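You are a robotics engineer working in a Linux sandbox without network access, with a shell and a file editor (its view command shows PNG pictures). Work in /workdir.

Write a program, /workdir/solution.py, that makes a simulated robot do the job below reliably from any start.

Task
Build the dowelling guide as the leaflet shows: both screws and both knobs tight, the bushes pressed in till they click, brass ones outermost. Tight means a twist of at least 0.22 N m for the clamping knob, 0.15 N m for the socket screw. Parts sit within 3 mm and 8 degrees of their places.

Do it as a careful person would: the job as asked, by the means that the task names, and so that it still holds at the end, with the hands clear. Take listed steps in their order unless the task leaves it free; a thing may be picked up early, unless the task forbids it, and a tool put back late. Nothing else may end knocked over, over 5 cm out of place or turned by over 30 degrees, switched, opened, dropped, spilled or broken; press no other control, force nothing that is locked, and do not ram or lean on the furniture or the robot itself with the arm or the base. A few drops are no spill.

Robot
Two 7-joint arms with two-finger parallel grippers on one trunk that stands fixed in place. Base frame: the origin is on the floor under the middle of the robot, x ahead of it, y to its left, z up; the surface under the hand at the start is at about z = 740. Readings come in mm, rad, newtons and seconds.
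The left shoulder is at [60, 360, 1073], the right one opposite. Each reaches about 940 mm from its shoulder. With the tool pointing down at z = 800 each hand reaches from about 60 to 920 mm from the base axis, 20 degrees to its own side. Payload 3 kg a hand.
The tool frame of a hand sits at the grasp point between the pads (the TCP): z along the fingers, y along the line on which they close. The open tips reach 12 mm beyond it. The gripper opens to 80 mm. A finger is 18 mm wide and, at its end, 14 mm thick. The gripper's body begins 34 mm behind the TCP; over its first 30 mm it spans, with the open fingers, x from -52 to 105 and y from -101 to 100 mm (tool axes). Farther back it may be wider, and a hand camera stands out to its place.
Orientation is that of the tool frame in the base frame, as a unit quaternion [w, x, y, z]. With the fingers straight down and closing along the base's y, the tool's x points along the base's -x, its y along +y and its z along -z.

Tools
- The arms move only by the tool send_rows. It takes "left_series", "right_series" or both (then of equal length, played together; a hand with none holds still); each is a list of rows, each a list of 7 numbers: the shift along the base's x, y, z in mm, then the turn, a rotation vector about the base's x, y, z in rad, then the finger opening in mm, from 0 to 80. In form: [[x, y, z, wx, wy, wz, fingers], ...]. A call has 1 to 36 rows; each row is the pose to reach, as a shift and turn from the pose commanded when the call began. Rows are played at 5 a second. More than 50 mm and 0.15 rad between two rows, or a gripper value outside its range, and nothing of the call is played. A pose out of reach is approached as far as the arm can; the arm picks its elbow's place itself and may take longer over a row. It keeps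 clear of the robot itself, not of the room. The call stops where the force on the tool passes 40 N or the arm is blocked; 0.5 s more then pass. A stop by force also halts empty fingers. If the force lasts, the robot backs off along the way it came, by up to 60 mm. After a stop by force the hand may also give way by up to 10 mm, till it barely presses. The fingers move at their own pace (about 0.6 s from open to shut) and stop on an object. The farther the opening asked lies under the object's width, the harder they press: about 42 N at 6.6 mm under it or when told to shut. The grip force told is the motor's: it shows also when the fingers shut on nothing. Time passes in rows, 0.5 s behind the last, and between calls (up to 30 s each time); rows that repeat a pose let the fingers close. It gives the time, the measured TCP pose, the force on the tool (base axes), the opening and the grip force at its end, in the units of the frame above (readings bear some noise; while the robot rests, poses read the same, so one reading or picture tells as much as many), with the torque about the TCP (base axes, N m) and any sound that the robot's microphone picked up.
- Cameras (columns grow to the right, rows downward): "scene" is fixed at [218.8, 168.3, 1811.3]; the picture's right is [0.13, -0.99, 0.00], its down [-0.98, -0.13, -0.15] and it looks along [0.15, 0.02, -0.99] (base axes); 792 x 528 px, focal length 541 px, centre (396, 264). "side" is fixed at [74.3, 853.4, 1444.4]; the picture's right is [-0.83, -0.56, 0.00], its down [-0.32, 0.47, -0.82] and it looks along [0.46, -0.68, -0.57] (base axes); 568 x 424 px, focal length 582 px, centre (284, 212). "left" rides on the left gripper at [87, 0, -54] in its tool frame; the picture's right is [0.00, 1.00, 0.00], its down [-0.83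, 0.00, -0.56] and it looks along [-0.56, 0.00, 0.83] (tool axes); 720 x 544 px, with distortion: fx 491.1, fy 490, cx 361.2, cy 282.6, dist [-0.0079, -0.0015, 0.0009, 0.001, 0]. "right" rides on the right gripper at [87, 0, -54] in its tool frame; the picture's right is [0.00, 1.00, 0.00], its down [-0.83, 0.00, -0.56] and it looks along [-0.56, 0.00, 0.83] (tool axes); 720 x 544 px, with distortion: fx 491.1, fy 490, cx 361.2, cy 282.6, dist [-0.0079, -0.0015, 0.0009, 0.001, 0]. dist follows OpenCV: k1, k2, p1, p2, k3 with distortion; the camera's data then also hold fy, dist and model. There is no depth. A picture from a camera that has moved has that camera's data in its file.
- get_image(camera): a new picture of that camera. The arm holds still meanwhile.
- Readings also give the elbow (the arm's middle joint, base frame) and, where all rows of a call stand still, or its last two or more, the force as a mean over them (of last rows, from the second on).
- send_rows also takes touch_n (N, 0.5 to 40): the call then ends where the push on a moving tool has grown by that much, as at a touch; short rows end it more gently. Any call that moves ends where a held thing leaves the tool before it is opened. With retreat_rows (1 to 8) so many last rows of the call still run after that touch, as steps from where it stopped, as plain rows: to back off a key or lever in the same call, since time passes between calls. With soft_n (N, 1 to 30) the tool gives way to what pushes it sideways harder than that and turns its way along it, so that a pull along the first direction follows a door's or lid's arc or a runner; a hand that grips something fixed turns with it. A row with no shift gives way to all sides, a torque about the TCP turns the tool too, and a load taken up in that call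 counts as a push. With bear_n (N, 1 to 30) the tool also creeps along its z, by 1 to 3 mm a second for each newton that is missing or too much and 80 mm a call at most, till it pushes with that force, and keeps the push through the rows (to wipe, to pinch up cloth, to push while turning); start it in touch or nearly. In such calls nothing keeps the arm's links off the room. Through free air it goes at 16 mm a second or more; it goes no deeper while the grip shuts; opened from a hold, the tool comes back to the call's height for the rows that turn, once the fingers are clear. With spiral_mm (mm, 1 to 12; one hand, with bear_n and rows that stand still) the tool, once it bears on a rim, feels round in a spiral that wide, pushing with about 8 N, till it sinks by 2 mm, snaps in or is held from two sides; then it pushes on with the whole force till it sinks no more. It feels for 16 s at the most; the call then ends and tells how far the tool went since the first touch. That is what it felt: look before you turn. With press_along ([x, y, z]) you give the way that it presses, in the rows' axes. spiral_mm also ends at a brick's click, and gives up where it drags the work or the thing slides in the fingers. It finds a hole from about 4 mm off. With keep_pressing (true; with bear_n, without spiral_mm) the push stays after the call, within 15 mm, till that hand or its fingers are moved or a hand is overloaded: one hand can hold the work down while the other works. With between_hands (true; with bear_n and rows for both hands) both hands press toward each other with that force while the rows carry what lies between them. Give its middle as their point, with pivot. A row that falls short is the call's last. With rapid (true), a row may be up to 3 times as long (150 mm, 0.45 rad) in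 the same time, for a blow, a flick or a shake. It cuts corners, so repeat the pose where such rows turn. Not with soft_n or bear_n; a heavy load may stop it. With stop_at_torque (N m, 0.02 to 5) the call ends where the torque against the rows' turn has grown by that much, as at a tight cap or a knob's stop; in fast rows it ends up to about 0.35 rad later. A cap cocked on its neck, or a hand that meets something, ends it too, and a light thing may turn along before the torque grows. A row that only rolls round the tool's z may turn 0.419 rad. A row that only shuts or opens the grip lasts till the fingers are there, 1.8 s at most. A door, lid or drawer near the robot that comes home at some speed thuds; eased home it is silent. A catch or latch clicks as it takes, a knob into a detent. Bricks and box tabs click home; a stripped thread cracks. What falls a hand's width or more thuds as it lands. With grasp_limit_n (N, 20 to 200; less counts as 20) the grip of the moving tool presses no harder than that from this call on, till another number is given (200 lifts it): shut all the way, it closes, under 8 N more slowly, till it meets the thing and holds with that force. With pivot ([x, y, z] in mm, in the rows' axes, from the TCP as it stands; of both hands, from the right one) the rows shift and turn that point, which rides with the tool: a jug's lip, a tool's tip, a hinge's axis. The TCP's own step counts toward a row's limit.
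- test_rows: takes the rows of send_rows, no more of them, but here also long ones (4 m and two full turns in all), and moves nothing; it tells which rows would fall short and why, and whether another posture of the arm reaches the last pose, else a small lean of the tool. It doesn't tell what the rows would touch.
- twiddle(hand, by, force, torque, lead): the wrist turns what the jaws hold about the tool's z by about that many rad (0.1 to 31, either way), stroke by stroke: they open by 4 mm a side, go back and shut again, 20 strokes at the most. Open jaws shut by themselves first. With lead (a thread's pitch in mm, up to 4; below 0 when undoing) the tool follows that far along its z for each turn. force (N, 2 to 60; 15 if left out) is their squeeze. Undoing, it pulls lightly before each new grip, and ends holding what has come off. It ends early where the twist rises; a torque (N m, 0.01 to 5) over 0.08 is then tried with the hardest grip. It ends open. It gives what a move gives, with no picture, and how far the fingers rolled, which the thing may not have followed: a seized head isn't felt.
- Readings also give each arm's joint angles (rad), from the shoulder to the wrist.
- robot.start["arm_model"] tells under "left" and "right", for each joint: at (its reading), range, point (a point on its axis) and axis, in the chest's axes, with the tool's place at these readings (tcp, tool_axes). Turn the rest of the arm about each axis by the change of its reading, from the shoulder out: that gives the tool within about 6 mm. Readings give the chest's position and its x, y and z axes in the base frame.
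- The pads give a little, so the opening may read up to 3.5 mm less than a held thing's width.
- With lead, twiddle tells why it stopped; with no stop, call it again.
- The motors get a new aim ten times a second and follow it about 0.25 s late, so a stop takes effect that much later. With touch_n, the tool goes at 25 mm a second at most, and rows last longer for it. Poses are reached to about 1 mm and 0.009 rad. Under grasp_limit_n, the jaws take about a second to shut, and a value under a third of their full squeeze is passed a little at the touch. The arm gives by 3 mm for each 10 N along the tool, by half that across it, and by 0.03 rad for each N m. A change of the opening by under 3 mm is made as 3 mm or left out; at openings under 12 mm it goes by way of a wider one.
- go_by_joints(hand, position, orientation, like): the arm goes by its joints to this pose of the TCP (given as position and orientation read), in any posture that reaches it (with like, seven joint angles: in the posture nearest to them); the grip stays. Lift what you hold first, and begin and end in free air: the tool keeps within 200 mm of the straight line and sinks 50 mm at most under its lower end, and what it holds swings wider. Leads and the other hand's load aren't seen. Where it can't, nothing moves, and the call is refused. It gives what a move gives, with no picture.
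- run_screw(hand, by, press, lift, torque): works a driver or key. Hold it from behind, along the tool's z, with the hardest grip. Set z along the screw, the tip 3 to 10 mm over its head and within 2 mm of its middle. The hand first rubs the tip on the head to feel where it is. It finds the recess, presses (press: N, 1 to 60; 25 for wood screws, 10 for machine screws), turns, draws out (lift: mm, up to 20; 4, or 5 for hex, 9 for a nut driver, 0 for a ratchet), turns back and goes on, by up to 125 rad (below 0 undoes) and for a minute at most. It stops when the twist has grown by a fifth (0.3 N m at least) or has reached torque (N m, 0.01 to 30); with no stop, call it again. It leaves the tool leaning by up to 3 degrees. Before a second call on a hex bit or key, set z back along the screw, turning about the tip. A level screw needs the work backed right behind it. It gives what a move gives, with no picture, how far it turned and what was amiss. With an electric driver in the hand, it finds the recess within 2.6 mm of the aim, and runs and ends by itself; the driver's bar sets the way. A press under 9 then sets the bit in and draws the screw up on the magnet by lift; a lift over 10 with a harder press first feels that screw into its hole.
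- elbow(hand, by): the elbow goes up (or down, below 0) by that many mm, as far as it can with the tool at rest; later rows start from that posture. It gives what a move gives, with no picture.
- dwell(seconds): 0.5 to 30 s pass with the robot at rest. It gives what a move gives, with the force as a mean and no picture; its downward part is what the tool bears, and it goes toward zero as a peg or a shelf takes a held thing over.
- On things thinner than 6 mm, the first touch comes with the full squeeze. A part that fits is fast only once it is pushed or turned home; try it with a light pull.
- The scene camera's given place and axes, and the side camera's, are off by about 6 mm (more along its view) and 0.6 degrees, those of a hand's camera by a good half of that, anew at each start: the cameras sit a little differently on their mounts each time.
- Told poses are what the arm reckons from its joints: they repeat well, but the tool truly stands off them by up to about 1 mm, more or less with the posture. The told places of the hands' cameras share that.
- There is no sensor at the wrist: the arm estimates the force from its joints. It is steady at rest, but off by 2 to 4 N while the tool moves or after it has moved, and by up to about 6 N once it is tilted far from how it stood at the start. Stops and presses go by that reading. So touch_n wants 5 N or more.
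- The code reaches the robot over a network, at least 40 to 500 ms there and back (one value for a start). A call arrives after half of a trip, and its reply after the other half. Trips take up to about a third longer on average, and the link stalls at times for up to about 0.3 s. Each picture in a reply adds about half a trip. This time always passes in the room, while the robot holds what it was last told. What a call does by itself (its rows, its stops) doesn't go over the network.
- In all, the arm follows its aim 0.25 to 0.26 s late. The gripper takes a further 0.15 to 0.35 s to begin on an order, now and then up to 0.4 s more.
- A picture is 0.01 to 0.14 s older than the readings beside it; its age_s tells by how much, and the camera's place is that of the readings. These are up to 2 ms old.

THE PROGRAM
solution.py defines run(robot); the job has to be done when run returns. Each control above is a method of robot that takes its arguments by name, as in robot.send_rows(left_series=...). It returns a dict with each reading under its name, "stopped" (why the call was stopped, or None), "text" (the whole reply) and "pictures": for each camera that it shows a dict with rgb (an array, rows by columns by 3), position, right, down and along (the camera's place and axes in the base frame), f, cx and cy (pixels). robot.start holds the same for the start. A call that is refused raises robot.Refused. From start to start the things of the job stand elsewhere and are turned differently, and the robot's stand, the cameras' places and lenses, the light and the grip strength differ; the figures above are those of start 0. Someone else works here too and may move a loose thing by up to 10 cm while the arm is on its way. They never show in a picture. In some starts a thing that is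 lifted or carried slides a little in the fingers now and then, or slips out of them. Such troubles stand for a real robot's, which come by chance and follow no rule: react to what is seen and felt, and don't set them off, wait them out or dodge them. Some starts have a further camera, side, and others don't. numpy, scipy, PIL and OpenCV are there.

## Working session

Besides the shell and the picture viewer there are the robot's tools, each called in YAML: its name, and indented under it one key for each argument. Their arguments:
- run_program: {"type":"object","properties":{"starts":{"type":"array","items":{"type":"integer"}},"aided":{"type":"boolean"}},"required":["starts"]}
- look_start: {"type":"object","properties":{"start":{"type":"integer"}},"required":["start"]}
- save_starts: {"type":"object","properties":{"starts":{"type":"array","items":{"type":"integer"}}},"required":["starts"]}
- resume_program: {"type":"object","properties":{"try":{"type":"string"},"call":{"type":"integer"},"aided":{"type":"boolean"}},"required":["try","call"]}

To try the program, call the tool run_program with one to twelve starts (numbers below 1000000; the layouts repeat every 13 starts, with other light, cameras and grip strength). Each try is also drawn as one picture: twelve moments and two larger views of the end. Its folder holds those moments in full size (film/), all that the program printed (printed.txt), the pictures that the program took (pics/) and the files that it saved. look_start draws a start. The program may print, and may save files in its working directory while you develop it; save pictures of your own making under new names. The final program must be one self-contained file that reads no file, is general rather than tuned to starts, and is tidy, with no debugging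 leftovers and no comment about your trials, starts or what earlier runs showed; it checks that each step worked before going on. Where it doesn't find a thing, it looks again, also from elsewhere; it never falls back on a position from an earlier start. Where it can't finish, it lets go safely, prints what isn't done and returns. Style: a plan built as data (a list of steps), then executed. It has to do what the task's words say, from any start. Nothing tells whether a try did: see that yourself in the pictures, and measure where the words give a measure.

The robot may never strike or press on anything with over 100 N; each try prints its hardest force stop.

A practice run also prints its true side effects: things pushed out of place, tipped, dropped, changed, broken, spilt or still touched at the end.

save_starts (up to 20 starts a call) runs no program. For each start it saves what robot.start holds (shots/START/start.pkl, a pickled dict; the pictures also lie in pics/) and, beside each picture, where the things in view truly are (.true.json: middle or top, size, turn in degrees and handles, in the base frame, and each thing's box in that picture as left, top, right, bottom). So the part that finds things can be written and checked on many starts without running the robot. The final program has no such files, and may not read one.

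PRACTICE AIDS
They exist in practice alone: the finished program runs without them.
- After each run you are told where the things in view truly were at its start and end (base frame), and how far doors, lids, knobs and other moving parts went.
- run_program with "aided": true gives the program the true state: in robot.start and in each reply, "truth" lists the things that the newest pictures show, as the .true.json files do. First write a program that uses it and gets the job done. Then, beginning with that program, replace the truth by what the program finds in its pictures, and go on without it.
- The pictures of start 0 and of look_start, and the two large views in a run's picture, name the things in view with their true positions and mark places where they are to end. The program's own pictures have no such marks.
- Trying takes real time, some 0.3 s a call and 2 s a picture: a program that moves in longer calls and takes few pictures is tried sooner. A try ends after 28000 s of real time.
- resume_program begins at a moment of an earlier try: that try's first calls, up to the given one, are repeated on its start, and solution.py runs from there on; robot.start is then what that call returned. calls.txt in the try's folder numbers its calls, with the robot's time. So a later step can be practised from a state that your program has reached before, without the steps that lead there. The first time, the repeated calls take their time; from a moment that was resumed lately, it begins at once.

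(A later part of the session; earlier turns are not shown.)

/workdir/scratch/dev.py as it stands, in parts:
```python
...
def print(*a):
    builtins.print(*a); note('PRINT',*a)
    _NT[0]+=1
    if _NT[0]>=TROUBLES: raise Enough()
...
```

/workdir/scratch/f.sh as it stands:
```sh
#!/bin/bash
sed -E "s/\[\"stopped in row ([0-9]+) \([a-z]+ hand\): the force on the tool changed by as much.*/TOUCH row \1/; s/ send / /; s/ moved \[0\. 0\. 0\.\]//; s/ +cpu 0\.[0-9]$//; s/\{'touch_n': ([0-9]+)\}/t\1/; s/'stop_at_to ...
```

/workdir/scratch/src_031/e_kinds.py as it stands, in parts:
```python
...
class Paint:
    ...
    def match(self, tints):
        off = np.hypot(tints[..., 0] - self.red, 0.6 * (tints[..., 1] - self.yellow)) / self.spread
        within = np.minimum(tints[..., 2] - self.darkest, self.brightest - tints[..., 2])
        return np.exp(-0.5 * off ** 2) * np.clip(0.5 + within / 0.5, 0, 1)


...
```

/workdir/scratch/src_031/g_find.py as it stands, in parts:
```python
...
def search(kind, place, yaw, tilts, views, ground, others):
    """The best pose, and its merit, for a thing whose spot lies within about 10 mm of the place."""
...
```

```bash
cd /workdir; python3 - <<'EOF'
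import re,glob
for f in sorted(glob.glob('runs/032_*/trace.txt')):
    out=[]; on=False; base=None; t0=0
    for l in open(f):
        if l.startswith('STEP'): 
            on='tighten a socket' in l
            if on: out.append('\n   ')
        m=re.match(r'refit \w+ base .* yaw (\S+) tilt \S+',l)
        if m and ' err' in l: base=re.search(r'\] yaw (\S+) tilt \d+( |$)',l.split('err')[1]); base=base and base[1]
        m=re.match(r'\s+#\d+ ([0-9.]+) ',l)
        if m:
            if ' run_ ' in l and on: out.append(f"[{re.search(r'turned: ([0-9.]+)',l)[1]} {'grown' if 'grown' in l else 'NO'} {float(m[1])-t0:.0f}s]")
            t0=float(m[1])
        if l.startswith('thread_left') and 'err' in l and 'screw' in l:
            y=re.search(r'\] yaw (\S+)',l.split('err')[1])[1]
            out.append(f'(s{y} b{base})')
    print(f[5:16],' '.join(out))
EOF
```

```text
032_start78 (s74.0 b-90.0) (s31.0 b-90.0) (s136.0 b-90.0) (s-30.0 b-91.0) 
    [3.473 grown 34s] (s-133.0 b-91.0) [0.087 grown 13s] (s-139.0 b-91.0) 
    [0.332 grown 20s] (s-67.0 b-91.0) [0.07 grown 10s] (s-77.0 b-91.0)
032_start79 (s-20.0 b-79.0) (s163.0 b-80.0) (s27.0 b-80.0) (s-151.0 b-79.0) 
    [0.873 grown 20s] (s137.0 b-79.0) [0.0 grown 9s] (s130.0 b-79.0) 
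    [1.169 grown 20s] (s-177.0 b-80.0) [0.07 grown 10s] (s176.0 b-80.0)
032_start80 (s38.0 b-90.0) (s-145.0 b-90.0) (s139.0 b-90.0) (s-41.0 b-91.0) 
    [0.332 grown 21s] (s-166.0 b-91.0) [0.087 grown 13s] (s-174.0 b-91.0) 
    [0.628 grown 21s] (s-63.0 b-91.0) [0.07 grown 10s] (s-75.0 b-91.0)
032_start81 (s84.0 b-90.0) (s-92.0 b-90.0)
032_start82 (s108.0 b-90.0) (s-70.0 b-90.0) (s-73.0 b-90.0) (s112.0 b-90.0) 
    [0.349 grown 20s] (s-95.0 b-90.0) [0.07 grown 14s] (s-103.0 b-90.0) 
    [0.367 grown 20s] (s89.0 b-90.0) [0.087 grown 15s] (s81.0 b-90.0)
032_start83 (s72.0 b-90.0) (s-105.0 b-92.0) (s-30.0 b-92.0) (s153.0 b-92.0) 
    [0.332 grown 20s] (s-130.0 b-92.0) [0.087 grown 10s] (s-139.0 b-92.0) 
    [0.349 grown 19s] (s128.0 b-92.0) [0.0 NO 63s] [0.332 grown 19s] (s104.0 b-113.0) [0.07 grown 10s] (s94.0 b-113.0)
032_start84 (s147.0 b-90.0) (s59.0 b-91.0) (s152.0 b-91.0) (s-24.0 b-91.0) 
    [0.314 grown 25s] (s-57.0 b-91.0) [0.838 grown 11s] (s-66.0 b-91.0) [0.087 grown 13s] (s-70.0 b-91.0) 
    [0.349 grown 20s] (s-49.0 b-91.0) [0.087 grown 13s] (s-56.0 b-91.0)
032_start85 (s-101.0 b-90.0) (s-141.0 b-90.0) (s119.0 b-90.0) (s-57.0 b-91.0) 
    [1.902 grown 36s] (s51.0 b-91.0) [0.087 grown 10s] (s43.0 b-91.0) 
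    [0.349 grown 21s] (s-86.0 b-91.0) [0.087 grown 11s] (s-91.0 b-92.0)
```

```bash
cd /workdir; sed -n '1300,1357p;1410,1438p' runs/032_start83/trace.txt | grep -v "^refit True \(base\|guide\)" | scratch/f.sh 175
```

```text
STEP 21 press a brass bush in call 987 t 1665.9 real 2741
plan_pick cost 8.2 left p[671.7   2.8 767. ] lean 0 yaw 13 held[ 0.  0. 24.] psi 0 w 19.8 o 31.8  cpu 2.2
   #989 1672.9 l 18  p[672.7, 1.6, 808.5] F[1.5, 2.1, 1.3] T0.15 w32.1 
   #990 pic 226 left approach
refit True brass bush [671.3   2.5 752.9] yaw -1.9 tilt 0.0 err[-1.7  0.5 -0.1] yaw -97.0 tilt 0 moved [-0.5 -0.3 -0. ] [0.94]
   #991 1674.2 l 3  p[672.0, 2.0, 797.5] F[1.8, 2.8, 0.3] T-0.02 w32.1 
   #992 1676.5 l 8 t7 p[671.5, 1.8, 767.2] F[2.0, 2.2, 3.3] T-0.01 w32.1 
   #993 1677.7 l 1  p[671.5, 1.9, 767.2] F[1.9, 2.3, 3.3] T-0.03 w17.7 
   #994 1679.7 l 7  p[671.6, 2.5, 817.2] F[1.0, 0.1, 1.2] T-0.07 w17.7 
   #995 pic 227 left pick
refit_load brass bush [671.6   2.8 802.7] yaw -1.8 tilt 1.6 err[-1.4 -0.2 -0.3] yaw -99.0 tilt 0 grasp [-0.5 -0.5 14.5] rot 1.6  [0.92]
plan_put cost 1.1 left p[523.5 133.  825.4] lean 2 yaw -115 held[-0.2  0.5 24.4] psi 2 w 19 o 31
plan_put cost 1.1 left p[523.5 133.  825.4] lean 2 yaw -115 held[-0.2  0.5 24.4] psi 2 w 19 o 31
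   #997 1685.1 l 22  p[524.0, 132.0, 877.6] F[1.1, 2.1, 0.2] T0.15 w17.4 
   #998 pic 228 left aim_at
refit_load brass bush [523.5 132.3 860.2] yaw -130.4 tilt 1.9 err[-0.5  1.3  0.2] yaw 132.0 tilt 2 grasp [-0.8  0.2 17.3] rot 0.3  [0.43, 0.4, 0.72, 0.4, 0.29]
   #999 1687.2 l 6  p[523.2, 133.0, 841.2] F[0.4, 3.0, 2.4] T0.14 w17.4 
   #1000 pic 229 left aim_at
refit_load brass bush [522.5 132.7 824.1] yaw -129.9 tilt 0.6 err[-0.5  0.7  0.1] yaw 133.0 tilt 0 grasp [-0.8  0.4 17. ] rot 0.9  [0.53, 0.53, 0.19, 0.28, 0.13]
   #1001 1688.6 l 2  p[524.0, 133.1, 842.7] F[-0.3, 2.5, 1.0] T-0.05 w17.4 
   #1002 1689.9 l 5 t7 p[524.2, 133.0, 835.4] F[0.8, 0.3, -0.2] T0.05 w17.4 TOUCH row 4
   #1003 1691.3 l 4 t7 p[524.0, 133.9, 828.7] F[0.2, 1.1, 2.5] T-0.01 w17.4 TOUCH row 4
   #1004 1692.5 l 1  p[524.0, 133.9, 828.6] F[0.3, 1.3, 1.9] T-0.04 w31.5 
   #1005 1694.1 l 5  p[523.9, 134.1, 873.3] F[1.1, -0.2, 0.8] T0.01 w31.5 
   #1006 pic 230 left confirm
refit False brass bush [523.2 132.9 809.9] yaw -130.1 tilt 0.0 err[-0.8 -0.1 -1.1] yaw 133.0 tilt 0 [0.24, 0.09]
   #1008 1699.3 l 20  p[527.2, 134.6, 923.3] F[0.4, 1.9, 0.8] T-0.18 w31.5 
   #1009 pic 231 left inspect
   #1011 1703.2 l 15  p[525.5, 128.0, 922.5] F[1.4, 0.5, 0.3] T-0.02 w31.5 
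   #1012 pic 232 left inspect
   #1014 1707.2 l 15  p[519.4, 131.8, 922.7] F[2.4, 1.5, 0.8] T0.03 w31.5 
   #1015 pic 233 left inspect
inspect True brass bush [523.3 132.9 810.2] yaw -130.2 tilt 1.6 err[-0.7 -0.1 -0.8] yaw 133.0 tilt 0 moved [ 0.1 -0.1  0.3] [1.01]
   #1017 1711.0 l 14  p[522.7, 129.5, 843.8] F[1.6, -0.2, 1.9] T0.19 w0.0 
   #1018 1712.5 l 4 t7 p[522.5, 129.5, 833.0] F[1.4, -0.4, 3.3] T0.08 w0.0 TOUCH row 4
   #1019 1713.5 l 2 t7 p[522.5, 129.6, 833.0] F[1.4, 0.5, 2.2] T0.08 w0.0 TOUCH row 2
   #1020 1715.9 l 12  p[523.8, 129.3, 831.9] F[3.4, 0.1, 2.6] T0.05 w5.7 ['heard: snap', 'stopped in row 9 (left hand): the force on the tool passed its limit at 44 N (the rea
   #1021 1717.1 l 3  p[522.1, 129.3, 838.7] F[0.6, 0.5, 0.0] T-0.01 w0.0 
   #1022 1718.3 l 1  p[522.1, 129.3, 838.7] F[0.5, 0.5, 0.0] T-0.01 w39.9 
   #1023 1719.9 l 5  p[521.5, 129.2, 883.9] F[2.5, 0.3, 1.1] T0.13 w39.9 
   #1024 pic 234 left confirm
refit False brass bush [523.3 133.  809.9] yaw -130.1 tilt 0.0 err[-0.7 -0.  -0.1] yaw 134.0 tilt 0 [0.44, 0.37]
   #1026 1724.9 l 19  p[528.0, 134.4, 923.0] F[1.3, 0.9, 1.3] T-0.06 w30.0 
   #1027 pic 235 left inspect
   #1029 1728.8 l 15  p[525.4, 128.3, 923.3] F[1.7, 3.3, 1.4] T0.07 w30.0 
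   #1030 pic 236 left inspect
   #1032 1732.7 l 15  p[519.3, 131.6, 922.6] F[0.0, 1.8, 1.3] T-0.06 w30.0 
   #1033 pic 237 left inspect
inspect True brass bush [523.1 132.9 808.6] yaw -131.8 tilt 2.3 err[-0.9 -0.1 -1.4] yaw 134.0 tilt 0 moved [-0.2 -0.  -1.3] [1.02]
PRINT press a brass bush in: the brass bush does not sit in its place
      base [518.4  75.3 788. ] yaw -25.3 tilt 0.0 err[-0.6  0.3 -0. ] yaw -115.0 tilt 0
      guide plate [500.4  84.1 805. ] yaw 154.9 tilt 0.0 err[-0.6  0.1 -0. ] yaw -115.0 tilt 0  [0.92, 1.11, 0.9, 1.13, 0.84, 1.06] cpu 3.3
   #1070 1778.3 l 21  p[522.4, 130.0, 843.6] F[1.5, -0.6, 2.0] T0.21 w0.0 
   #1071 1779.8 l 4 t7 p[522.9, 128.4, 831.7] F[-0.3, 0.0, 0.8] T0.13 w0.0 TOUCH row 4
   #1072 1781.0 l 2 t7 p[522.8, 128.5, 831.7] F[0.1, 0.0, 0.9] T0.13 w0.0 TOUCH row 2
   #1073 1783.4 l 12  p[524.2, 128.4, 831.6] F[1.1, 2.2, 5.7] T0.19 w0.0 ['stopped in row 9 (left hand): the force on the tool passed its limit at 44 N (the readings are from 
   #1074 1784.6 l 3  p[522.3, 129.7, 840.5] F[1.6, 1.4, 0.3] T-0.1 w0.0 
   #1075 1786.1 l 4 t7 p[522.6, 129.1, 831.8] F[-0.8, 1.3, 1.7] T0.08 w0.0 TOUCH row 4
   #1076 1787.2 l 2 t7 p[522.7, 129.2, 831.8] F[-0.7, 1.4, 1.9] T0.09 w0.0 TOUCH row 2
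   #1077 1788.8 l 6  p[524.6, 129.0, 831.8] F[1.2, 2.2, 5.2] T-0.07 w0.0 ['stopped in row 5 (left hand): the force on the tool passed its limit at 46 N (the readings are from 
   #1078 1790.0 l 3  p[522.6, 129.5, 839.1] F[0.9, 1.3, -0.2] T-0.02 w0.0 
   #1079 1791.4 l 4 t7 p[522.6, 128.8, 831.8] F[1.3, 0.9, 3.4] T0.16 w0.0 TOUCH row 4
   #1080 1792.6 l 2 t7 p[522.8, 129.0, 831.8] F[1.2, 1.2, 3.0] T0.12 w0.0 TOUCH row 2
   #1081 1794.0 l 4  p[524.8, 128.9, 831.8] F[1.3, 1.0, 4.1] T0.06 w0.6 ['stopped in row 4 (left hand): the force on the tool passed its limit at 53 N (the readings are from a
   #1082 1795.2 l 3  p[521.9, 129.1, 839.0] F[-0.2, 2.0, -0.3] T-0.03 w0.6 
   #1083 1796.4 l 1  p[521.8, 129.1, 839.1] F[-0.2, 2.0, -0.3] T-0.05 w39.6 
   #1084 1798.0 l 5  p[522.0, 129.5, 884.3] F[1.7, 3.1, 0.1] T-0.01 w39.6 
   #1085 pic 254 left confirm
refit False brass bush [523.9 132.9 809.9] yaw -130.2 tilt 0.0 err[-0.1  0.9 -0.1] yaw 134.0 tilt 0 [0.41, 0.4]
   #1087 1803.1 l 19  p[528.9, 134.6, 923.3] F[0.2, 0.9, 0.5] T-0.01 w29.7 
   #1088 pic 255 left inspect
   #1090 1807.0 l 15  p[525.4, 127.8, 922.7] F[1.2, 2.1, 1.6] T0.17 w29.7 
   #1091 pic 256 left inspect
   #1093 1811.0 l 15  p[519.6, 131.8, 922.7] F[0.5, 1.6, 1.7] T-0.07 w29.7 
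   #1094 pic 257 left inspect
inspect True brass bush [523.7 133.  809. ] yaw -131.0 tilt 2.6 err[-0.3  1.  -1. ] yaw 134.0 tilt 0 moved [-0.1  0.1 -0.9] [1.05]
PRINT The brass bush sits flush, but no click was heard.
```

```bash
cd /workdir; cat scratch/sh.py | head -20; python3 scratch/sh.py 032_start83:230:brass 032_start83:234:brass 032_start83:235:brass 032_start83:236:brass 032_start83:237:brass 032_start83:254:brass
```

```text
# usage: sh.py run:pic[:kind] ...  overlay of the held (or named) thing as known when the picture was taken
exec(open('/workdir/scratch/v2.py').read())
ims=[]; LL={}
for arg in sys.argv[1:]:
    run,k,*kind=arg.split(':'); L=LL.setdefault(run,None) or load(run); LL[run]=L; l=L[int(k)]; v=mkview(l)
    if kind and kind[0]=='all':
        im=v.rgb.copy()
        for n,p,R,s,h in l['world']:
            for q in outline(KN[n].shape,Pose(p,R),v)[1]: cv2.circle(im,(int(round(q[0]*16)),int(round(q[1]*16))),10,(0,255,0),-1,cv2.LINE_AA,4)
        ims.append(im); continue
    c=[(n,Pose(p,R)) for n,p,R,s,h in l['world'] if (kind[0] in n if kind else h)]
    n,pose=min(c,key=lambda c:np.linalg.norm(c[1].p-v.tool.p))
    mid=pose(KN[n].shape.middle); r=int(1.5*KN[n].shape.radius*v.focal[0]/v.depth(mid)); q=v.project(mid).astype(int)
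    pad=np.pad(v.rgb,((r,r),(r,r),(0,0))); q=np.clip(q,0,(v.width,v.height)); S=400/(2*r)
    im=cv2.resize(pad[q[1]:q[1]+2*r,q[0]:q[0]+2*r],(400,400),interpolation=cv2.INTER_CUBIC)
    im=(255*(im/255.)**0.7).astype(np.uint8)
    for u in (outline(KN[n].shape,pose,v)[1]-q+r+0.5)*S-0.5: cv2.circle(im,(int(round(u[0]*16)),int(round(u[1]*16))),14,(0,255,0),-1,cv2.LINE_AA,4)
    cv2.putText(im,arg[-12:],(4,14),0,0.5,(255,0,0)); ims.append(im)
save('o',ims,cols=2 if ims[0].shape[0]>400 else min(4,len(ims)))
```

```bash
cd /workdir; grep -B14 "PRINT set a socket" runs/032_start85/trace.txt | scratch/f.sh 175; echo; grep -B42 "PRINT tighten a knob" runs/032_start85/trace.txt | scratch/f.sh 150; echo;  grep -B14 "PRINT press a steel" runs/032_start79/trace.txt | scratch/f.sh 175
```

```text
   #111 256.2 r 15  p[606.2, -43.6, 869.5] F[0.7, 0.5, 1.2] T-0.13 w30.4 
   #112 pic 39 right inspect
   #114 261.0 r 15  p[608.4, -49.4, 870.4] F[-0.2, -0.5, 1.4] T-0.19 w30.4 
   #115 pic 40 right inspect
inspect True screw [603.9 -46.7 756.7] yaw 17.9 tilt 81.9 err[-0.1  0.3 -0.3] yaw 45.0 tilt 82 moved [-0.  -0.2 -0.1] [1.11]
plan_pick cost 75.6 left p[604.2 -42.3 768.2] lean 8 yaw -72 held[ 0.  12.  13.6] psi 83 w 8 o 17  cpu 2.0
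   #117 267.5 r 13  p[441.2, -470.7, 1039.3] F[-0.8, 0.9, 1.1] T-0.08 w30.4 
   #119 272.8 l 20  p[608.3, -38.6, 809.7] F[0.7, 0.0, 0.1] T0.07 w16.5 
   #120 pic 41 left approach
refit True screw [603.9 -46.3 756.7] yaw 18.6 tilt 82.2 err[-0.1  0.7 -0.3] yaw 45.0 tilt 82 moved [-0.   0.4 -0. ] [1.11]
   #121 274.9 l 3  p[607.2, -40.0, 797.3] F[0.8, 0.2, -0.2] T-0.03 w16.5 
   #122 277.1 l 7 t7 p[603.8, -40.9, 768.7] F[-0.6, -1.5, -1.8] T-0.03 w16.5 
   #123 278.6 l 1  p[604.4, -41.0, 771.5] F[-1.0, -0.2, 3.3] T-0.09 w0.0 
   #124 280.5 l 1  p[604.4, -40.9, 771.7] F[-0.5, -0.8, -1.9] T-0.04 w17.2 
PRINT set a screw in the bar: the fingers shut to 0.0 mm on the socket screw

   #689 1451.9 r 3  p[505.0, -19.3, 838.3] F[-6.4, -4.0, 18.7] T-0.07 w36.6 
   #690 1453.3 r 3  p[505.0, -19.5, 838.5] F[-6.0, -5.9, 19.0] T0.12 w36.6 
   #691 1454.8 r 3  p[505.0, -19.5, 838.4] F[-4.9, -6.7, 19.2] T-0.03 w36.6 
   #692 1456.3 r 3  p[505.0, -19.4, 838.4] F[-6.2, -5.8, 19.3] T-0.14 w36.6 
   #693 1457.7 r 3  p[504.9, -19.4, 838.3] F[-4.6, -3.0, 19.4] T0.05 w36.6 
   #694 1459.2 r 3  p[504.9, -19.3, 838.3] F[-5.7, -1.7, 18.1] T0.08 w36.6 
   #695 1460.7 r 3  p[504.8, -19.2, 838.2] F[-5.4, -4.9, 18.1] T0.03 w36.6 
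   #696 1462.1 r 3  p[504.8, -19.1, 838.2] F[-5.7, -4.1, 17.6] T-0.01 w36.6 
   #697 1463.6 r 3  p[504.8, -19.0, 838.2] F[-5.3, -3.4, 17.0] T0.02 w36.6 
   #698 1465.0 r 3  p[504.9, -18.7, 838.0] F[-4.0, -5.5, 18.1] T-0.08 w36.6 
   #699 1466.5 r 3  p[504.9, -18.5, 838.0] F[-4.5, -4.7, 18.7] T0.04 w36.6 
   #700 1468.0 r 3  p[504.9, -18.3, 837.9] F[-4.7, -1.5, 17.7] T-0.03 w36.6 
   #701 1469.4 r 3  p[505.0, -18.3, 837.8] F[-5.3, -1.7, 17.5] T0.02 w36.6 
   #702 1470.9 r 3  p[505.1, -18.1, 837.8] F[-5.2, -2.0, 16.3] T0.07 w36.6 
   #703 1472.4 r 3  p[505.1, -17.9, 837.7] F[-2.3, 0.1, 16.7] T-0.05 w36.6 
   #704 1473.8 r 3  p[505.4, -17.3, 837.8] F[-1.8, -1.3, 16.7] T-0.02 w36.6 
   #705 1475.3 r 3  p[505.5, -17.1, 837.7] F[-2.1, -0.1, 17.0] T0.07 w36.6 
   #706 1476.8 r 3  p[505.6, -17.0, 837.7] F[-0.4, 2.1, 13.7] T-0.02 w36.6 
   #707 1478.2 r 3  p[505.8, -16.9, 837.7] F[-1.8, 1.1, 14.8] T0.16 w36.6 
   #708 1479.7 r 3  p[505.9, -16.9, 837.6] F[-1.6, 0.0, 14.0] T-0.01 w36.6 
   #709 1481.2 r 3  p[505.5, -17.5, 837.7] F[0.5, 2.8, 2.4] T-0.06 w36.6 
   #710 1482.9 r 1  p[505.6, -17.5, 837.7] F[-0.9, -1.3, 2.3] T-0.04 w49.5 
   #711 1486.4 r 13  p[504.1, -20.5, 837.5] F[-1.0, -0.3, 1.9] T0.11 w49.5 
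   #712 1488.4 r 1  p[504.2, -20.4, 837.6] F[-0.7, 1.7, 2.0] T0.05 w36.6 
   #713 1489.8 r 3  p[504.2, -20.4, 837.6] F[-5.3, -2.2, 18.1] T0.05 w36.6 
   #714 1491.3 r 3  p[504.3, -20.0, 837.5] F[-6.1, -2.3, 16.8] T-0.03 w36.6 
   #715 1492.8 r 3  p[504.2, -19.3, 837.6] F[-2.4, -1.0, 16.8] T0.0 w36.6 
   #716 1494.2 r 3  p[504.3, -18.9, 837.6] F[-1.2, -1.1, 15.8] T-0.08 w36.6 
   #717 1495.7 r 3  p[504.6, -18.6, 837.4] F[-1.5, 1.1, 17.0] T0.03 w36.6 
   #718 1497.2 r 3  p[504.9, -18.4, 837.4] F[-3.3, 1.6, 16.5] T-0.09 w36.6 
   #719 1498.7 r 3  p[505.1, -18.2, 837.3] F[0.4, 2.8, 16.1] T0.08 w36.6 
   #720 1500.1 r 3  p[505.5, -18.1, 837.3] F[1.5, 3.2, 14.4] T0.15 w36.6 
   #721 1501.7 r 3  p[505.7, -18.1, 837.3] F[0.8, 2.1, 14.9] T0.04 w36.6 
   #722 1503.1 r 3  p[506.0, -18.0, 837.3] F[-0.2, 3.0, 15.6] T0.22 w36.6 
   #723 1504.6 r 3  p[506.4, -18.6, 837.2] F[0.7, 1.6, 14.9] T0.4 w36.6 
   #724 1506.1 r 3  p[507.4, -21.3, 837.2] F[3.9, -2.5, 16.2] T0.45 w36.6 
   #725 1507.5 r 3  p[504.7, -21.4, 837.2] F[2.8, -0.3, 1.3] T-0.37 w36.6 
   #726 1509.0 r 1  p[503.5, -21.1, 837.0] F[-0.5, 0.6, 0.4] T-0.01 w49.5 
   #727 1510.9 r 5  p[503.4, -20.9, 882.3] F[0.4, 0.5, 1.2] T0.02 w49.5 
   #728 pic 145 right thread_left
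refit False base [527.4  66.6 788. ] yaw -2.5 tilt 0.0 err[-11.6   9.6  -0. ] yaw -100.0 tilt 0 [0.3, 0.4]
thread_left RAISED [0.3, 0.4]
PRINT tighten a knob: the knob is not to be seen in its place

   #809 1424.2 r 2  p[282.0, 147.6, 867.9] F[-1.0, -1.1, -0.1] T-0.17 w30.1 
   #810 1428.0 r 16  p[288.2, 144.5, 861.3] F[-1.2, 0.3, 0.7] T0.16 w30.1 
   #811 pic 172 right inspect
inspect True steel bush [282.8 143.3 748.7] yaw 177.3 tilt 178.2 err[-0.2  0.3 -1.3] yaw 68.0 tilt 180 moved [-0.3  0.1  0.3] [0.87, 0.78, 0.77, 0.79, 0.66, 0.78] cpu 1.6
plan_pick cost 61.4 left p[283.8 144.  766. ] lean 43 yaw 25 held[ 0.8  1.5 -7.3] psi 135 w 14 o 26  cpu 6.0
   #813 1439.8 r 18  p[439.4, -469.6, 1039.8] F[-1.4, 0.0, -0.5] T-0.11 w30.1 
   #814 1442.1 go_b r 0  p[440.4, -469.8, 1040.0] F[0.0, -0.1, 0.6] T-0.03 w30.1 
   #816 1446.2 l 17  p[308.7, 156.4, 796.3] F[-0.2, -2.3, -1.3] T0.09 w25.5 
   #817 pic 173 left approach
refit True steel bush [282.6 143.3 748.7] yaw 85.7 tilt 177.7 err[-0.4  0.3 -1.3] yaw 68.0 tilt 180 moved [-0.2 -0.  -0. ] [0.87]
   #818 1447.6 l 3  p[301.1, 152.7, 788.1] F[1.9, -1.3, -1.1] T0.11 w25.5 
   #819 1449.8 l 8 t7 p[282.9, 144.1, 763.5] F[-0.1, -0.8, -1.9] T0.25 w25.5 
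   #820 1450.8 l 1  p[283.1, 144.0, 763.8] F[-0.8, -2.3, -0.8] T0.2 w17.1 
   #821 1452.0 l 1  p[283.3, 143.9, 762.8] F[-0.3, -1.2, -1.5] T0.28 w26.2 
PRINT press a steel bush in: the fingers shut to 17.1 mm on the steel bush
```

```bash
cd /workdir; cat > scratch/w6.py <<'EOF'
import re,glob,sys,numpy as np
for f in sorted(sum((glob.glob(f'/workdir/runs/{p}*/trace.txt') for p in sys.argv[1:]),[])):
    on=False; T=[]; base=[]; F=[]
    for l in open(f):
        if l.startswith('STEP'):
            if on and T: print(f.split('/')[-2][-3:],len(T),'zero %.2f sd %.2f'%(np.median(T[:-5] or [0]),np.std(T[:-5] or [0])),T[-7:],'Fz',F[-1],'base',base[0],base[-1])
            on='tighten a knob' in l; T=[]; base=[]; F=[]
        m=re.match(r'\s+#\d+ [0-9.]+ send . 3  p\[.*F\[\S+ \S+ (\S+)\] T(\S+) w3',l)
        if on and m and float(m[1])>7: T.append(float(m[2])); F.append(m[1])
        m=re.match(r'refit \w+ base \[(.*?)\] yaw (\S+)',l)
        if m: base.append(m[2])
EOF
python3 scratch/w6.py 032
```

```text
t78 52 zero 0.04 sd 0.09 [-0.23, -0.11, 0.08, 0.33, -0.17, 0.37, 0.42] Fz 19.3 base -0.7 -2.4
t78 38 zero 0.00 sd 0.09 [-0.11, -0.1, 0.06, 0.07, 0.16, 0.51, 0.56] Fz 15.0 base -2.6 -2.6
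t79 35 zero 0.09 sd 0.08 [0.05, 0.09, 0.08, 0.09, 0.45, 0.44, 0.79] Fz 16.3 base 10.6 10.1
t79 38 zero -0.01 sd 0.08 [-0.15, 0.04, -0.01, 0.13, 0.37, 0.44, 0.37] Fz 12.5 base 10.5 7.8
t80 4 zero 0.00 sd 0.00 [0.34, 0.13, 0.73, 0.71] Fz 10.8 base -0.8 -3.9
t80 29 zero -0.01 sd 0.09 [-0.05, 0.17, -0.03, 0.15, 0.3, 0.52, 0.5] Fz 16.6 base -3.8 -4.4
t82 54 zero 0.03 sd 0.06 [0.09, 0.07, -0.07, 0.13, 0.41, 0.26, 0.56] Fz 15.0 base -0.3 -0.2
t82 30 zero 0.21 sd 0.08 [0.25, 0.27, 0.25, 0.36, 0.36, 0.57, 0.84] Fz 18.2 base -0.4 -1.6
t83 30 zero -0.01 sd 0.09 [0.09, 0.07, 0.01, 0.2, 0.22, 0.62, 0.86] Fz 12.5 base -23.4 -23.9
t83 54 zero 0.04 sd 0.06 [0.08, 0.0, -0.03, 0.06, 0.19, 0.39, 0.65] Fz 14.3 base -23.8 -25.1
t84 71 zero 0.07 sd 0.07 [-0.09, 0.03, 0.07, 0.22, 0.37, 0.54, 0.73] Fz 14.0 base -1.5 -4.5
t84 30 zero -0.05 sd 0.07 [0.03, -0.04, 0.21, 0.14, 0.15, 0.53, 0.8] Fz 18.9 base -4.1 -4.7
t85 55 zero 0.14 sd 0.06 [0.14, 0.06, 0.2, 0.2, 0.24, 0.59, 0.82] Fz 16.9 base -1.7 -2.1
t85 40 zero 0.01 sd 0.10 [0.22, 0.4, 0.45, 0.03, 0.78, 0.99, 0.75] Fz 18.2 base -2.5 -12.7
```

```bash
cd /workdir; for s in 78 79 80 82 83 84 85; do awk '/^STEP/{on=/tighten a knob/; first=1} on&&/^thread_left/&&first{print $2, $0; first=0}' runs/032_start$s/trace.txt | sed -E 's/^([-0-9.]+).*err(\[[^]]*\]).*/\1 \2/' | tr '\n' ' '; echo; done; awk '/^STEP 15/,/^STEP 16/' runs/032_start80/trace.txt | scratch/f.sh 150 | sed -n '4,14p;40,100p' | cut -c1-110 | tail -32
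```

```text
6.44 [ 0.7 -0.3 -0.6] 7.03 [0.  0.3 0. ] 
7.16 [-0.5 -0.8  0.2] 7.09 [ 0.7 -0.3  0.1] 
7.03 [-1.2 -0.2  0. ] 7.37 [-0.2  0.2  0.4] 
6.81 [ 0.3  0.  -0.2] 7.47 [0.3 0.5 0.5] 
7.39 [-1.3 -0.8  0.4] 6.74 [-0.3 -0.5 -0.3] 
6.99 [ 0.1  0.1 -0. ] 7.46 [0.5 0.4 0.5] 
6.72 [-0.5  0.  -0.3] 7.15 [-0.2  0.4  0.1] 
   #548 1078.6 l 1  p[560.8, 2.4, 837.4] F[-0.5, -0.6, 0.8] T0.04 w49.8 
   #549 1081.9 l 13  p[561.5, 1.9, 837.5] F[-2.9, 0.1, 0.8] T0.14 w49.8 
   #550 1083.7 l 1  p[560.8, 2.2, 837.1] F[-1.6, 0.5, 1.5] T0.14 w40.6 
   #551 1085.1 l 3  p[560.9, 2.2, 837.1] F[-6.9, 4.5, 16.2] T0.14 w40.6 
   #552 1086.4 l 3  p[561.0, 2.2, 837.0] F[-7.7, 4.5, 15.9] T0.16 w40.6 
   #553 1087.7 l 3  p[561.0, 2.2, 837.0] F[-6.3, 4.0, 13.4] T0.08 w40.6 
   #554 1089.1 l 3  p[561.1, 2.2, 836.9] F[-5.3, 4.5, 13.8] T0.06 w40.6 
   #555 1090.4 l 3  p[561.2, 2.2, 836.9] F[-4.6, 1.8, 15.3] T0.1 w40.6 
   #556 1091.7 l 3  p[561.3, 2.3, 836.9] F[-4.6, 4.5, 15.8] T0.07 w40.6 
   #557 1093.0 l 3  p[561.3, 2.3, 836.6] F[-6.3, 6.5, 16.3] T0.08 w40.9 
   #558 1094.4 l 3  p[561.5, 2.3, 836.6] F[-5.1, 6.2, 14.2] T0.01 w40.6 
   #559 1095.7 l 3  p[561.6, 2.3, 836.5] F[-4.6, 5.9, 16.2] T0.11 w40.6 
   #560 1097.0 l 3  p[561.7, 2.3, 836.5] F[-4.6, 0.7, 16.4] T0.1 w40.6 
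   #561 1098.3 l 3  p[561.8, 2.3, 836.4] F[-4.5, 0.0, 15.1] T0.04 w40.9 
   #562 1099.7 l 3  p[562.2, 2.4, 836.6] F[-2.1, 3.9, 14.3] T0.0 w40.9 
   #563 1101.0 l 3  p[562.3, 2.4, 836.5] F[-3.7, 2.3, 14.1] T0.04 w40.9 
   #564 1102.4 l 3  p[562.4, 2.4, 836.5] F[-3.4, 1.5, 14.6] T0.0 w40.9 
   #565 1103.7 l 3  p[562.5, 2.4, 836.4] F[-1.1, 5.9, 13.5] T0.02 w40.6 
   #566 1105.1 l 3  p[562.6, 2.3, 836.3] F[1.1, 1.3, 13.5] T0.25 w40.6 
   #567 1106.5 l 3  p[562.7, 2.2, 836.3] F[-3.6, 2.7, 15.2] T0.39 w40.6 
   #568 1107.9 l 3  p[562.9, 2.1, 835.9] F[0.4, -0.8, 11.9] T0.57 w40.6 
   #569 1109.2 l 3  p[562.6, 1.6, 835.2] F[2.8, -1.9, 12.2] T0.34 w39.6 
   #570 1111.1 l 3  p[562.5, 1.6, 834.6] F[1.2, -0.6, 8.4] T0.13 w37.0 
   #571 1112.4 l 3  p[562.3, 1.4, 834.4] F[-2.7, 2.4, 12.4] T0.73 w36.6 
   #572 1113.7 l 3  p[562.4, 1.5, 834.3] F[-2.0, -1.2, 10.8] T0.71 w36.6 
   #573 1115.8 l 3  p[561.1, 2.4, 836.7] F[-2.7, -1.9, 1.5] T0.03 w36.6 
   #574 1117.9 l 1  p[561.3, 2.4, 836.7] F[-2.0, -1.0, 4.6] T0.06 w49.8 
   #575 1119.7 l 5  p[560.9, 2.6, 882.4] F[-3.3, 0.0, 1.6] T-0.03 w49.8 
   #576 pic 119 left thread_left
refit True base [576.3 -83.5 788. ] yaw -3.9 tilt 0.0 err[-0.7 -0.5 -0. ] yaw -94.0 tilt 0 moved [-3.3 -0.1 -0
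thread_left -0.24 knob [562.3   3.7 824.7] yaw -160.8 tilt 0.0 err[ 0.3 -0.3 -0.3] yaw -161.0 tilt 0 [0.3, 0.2
STEP 16 set a knob on its stud call 576 t 1119.7 real 1957
```

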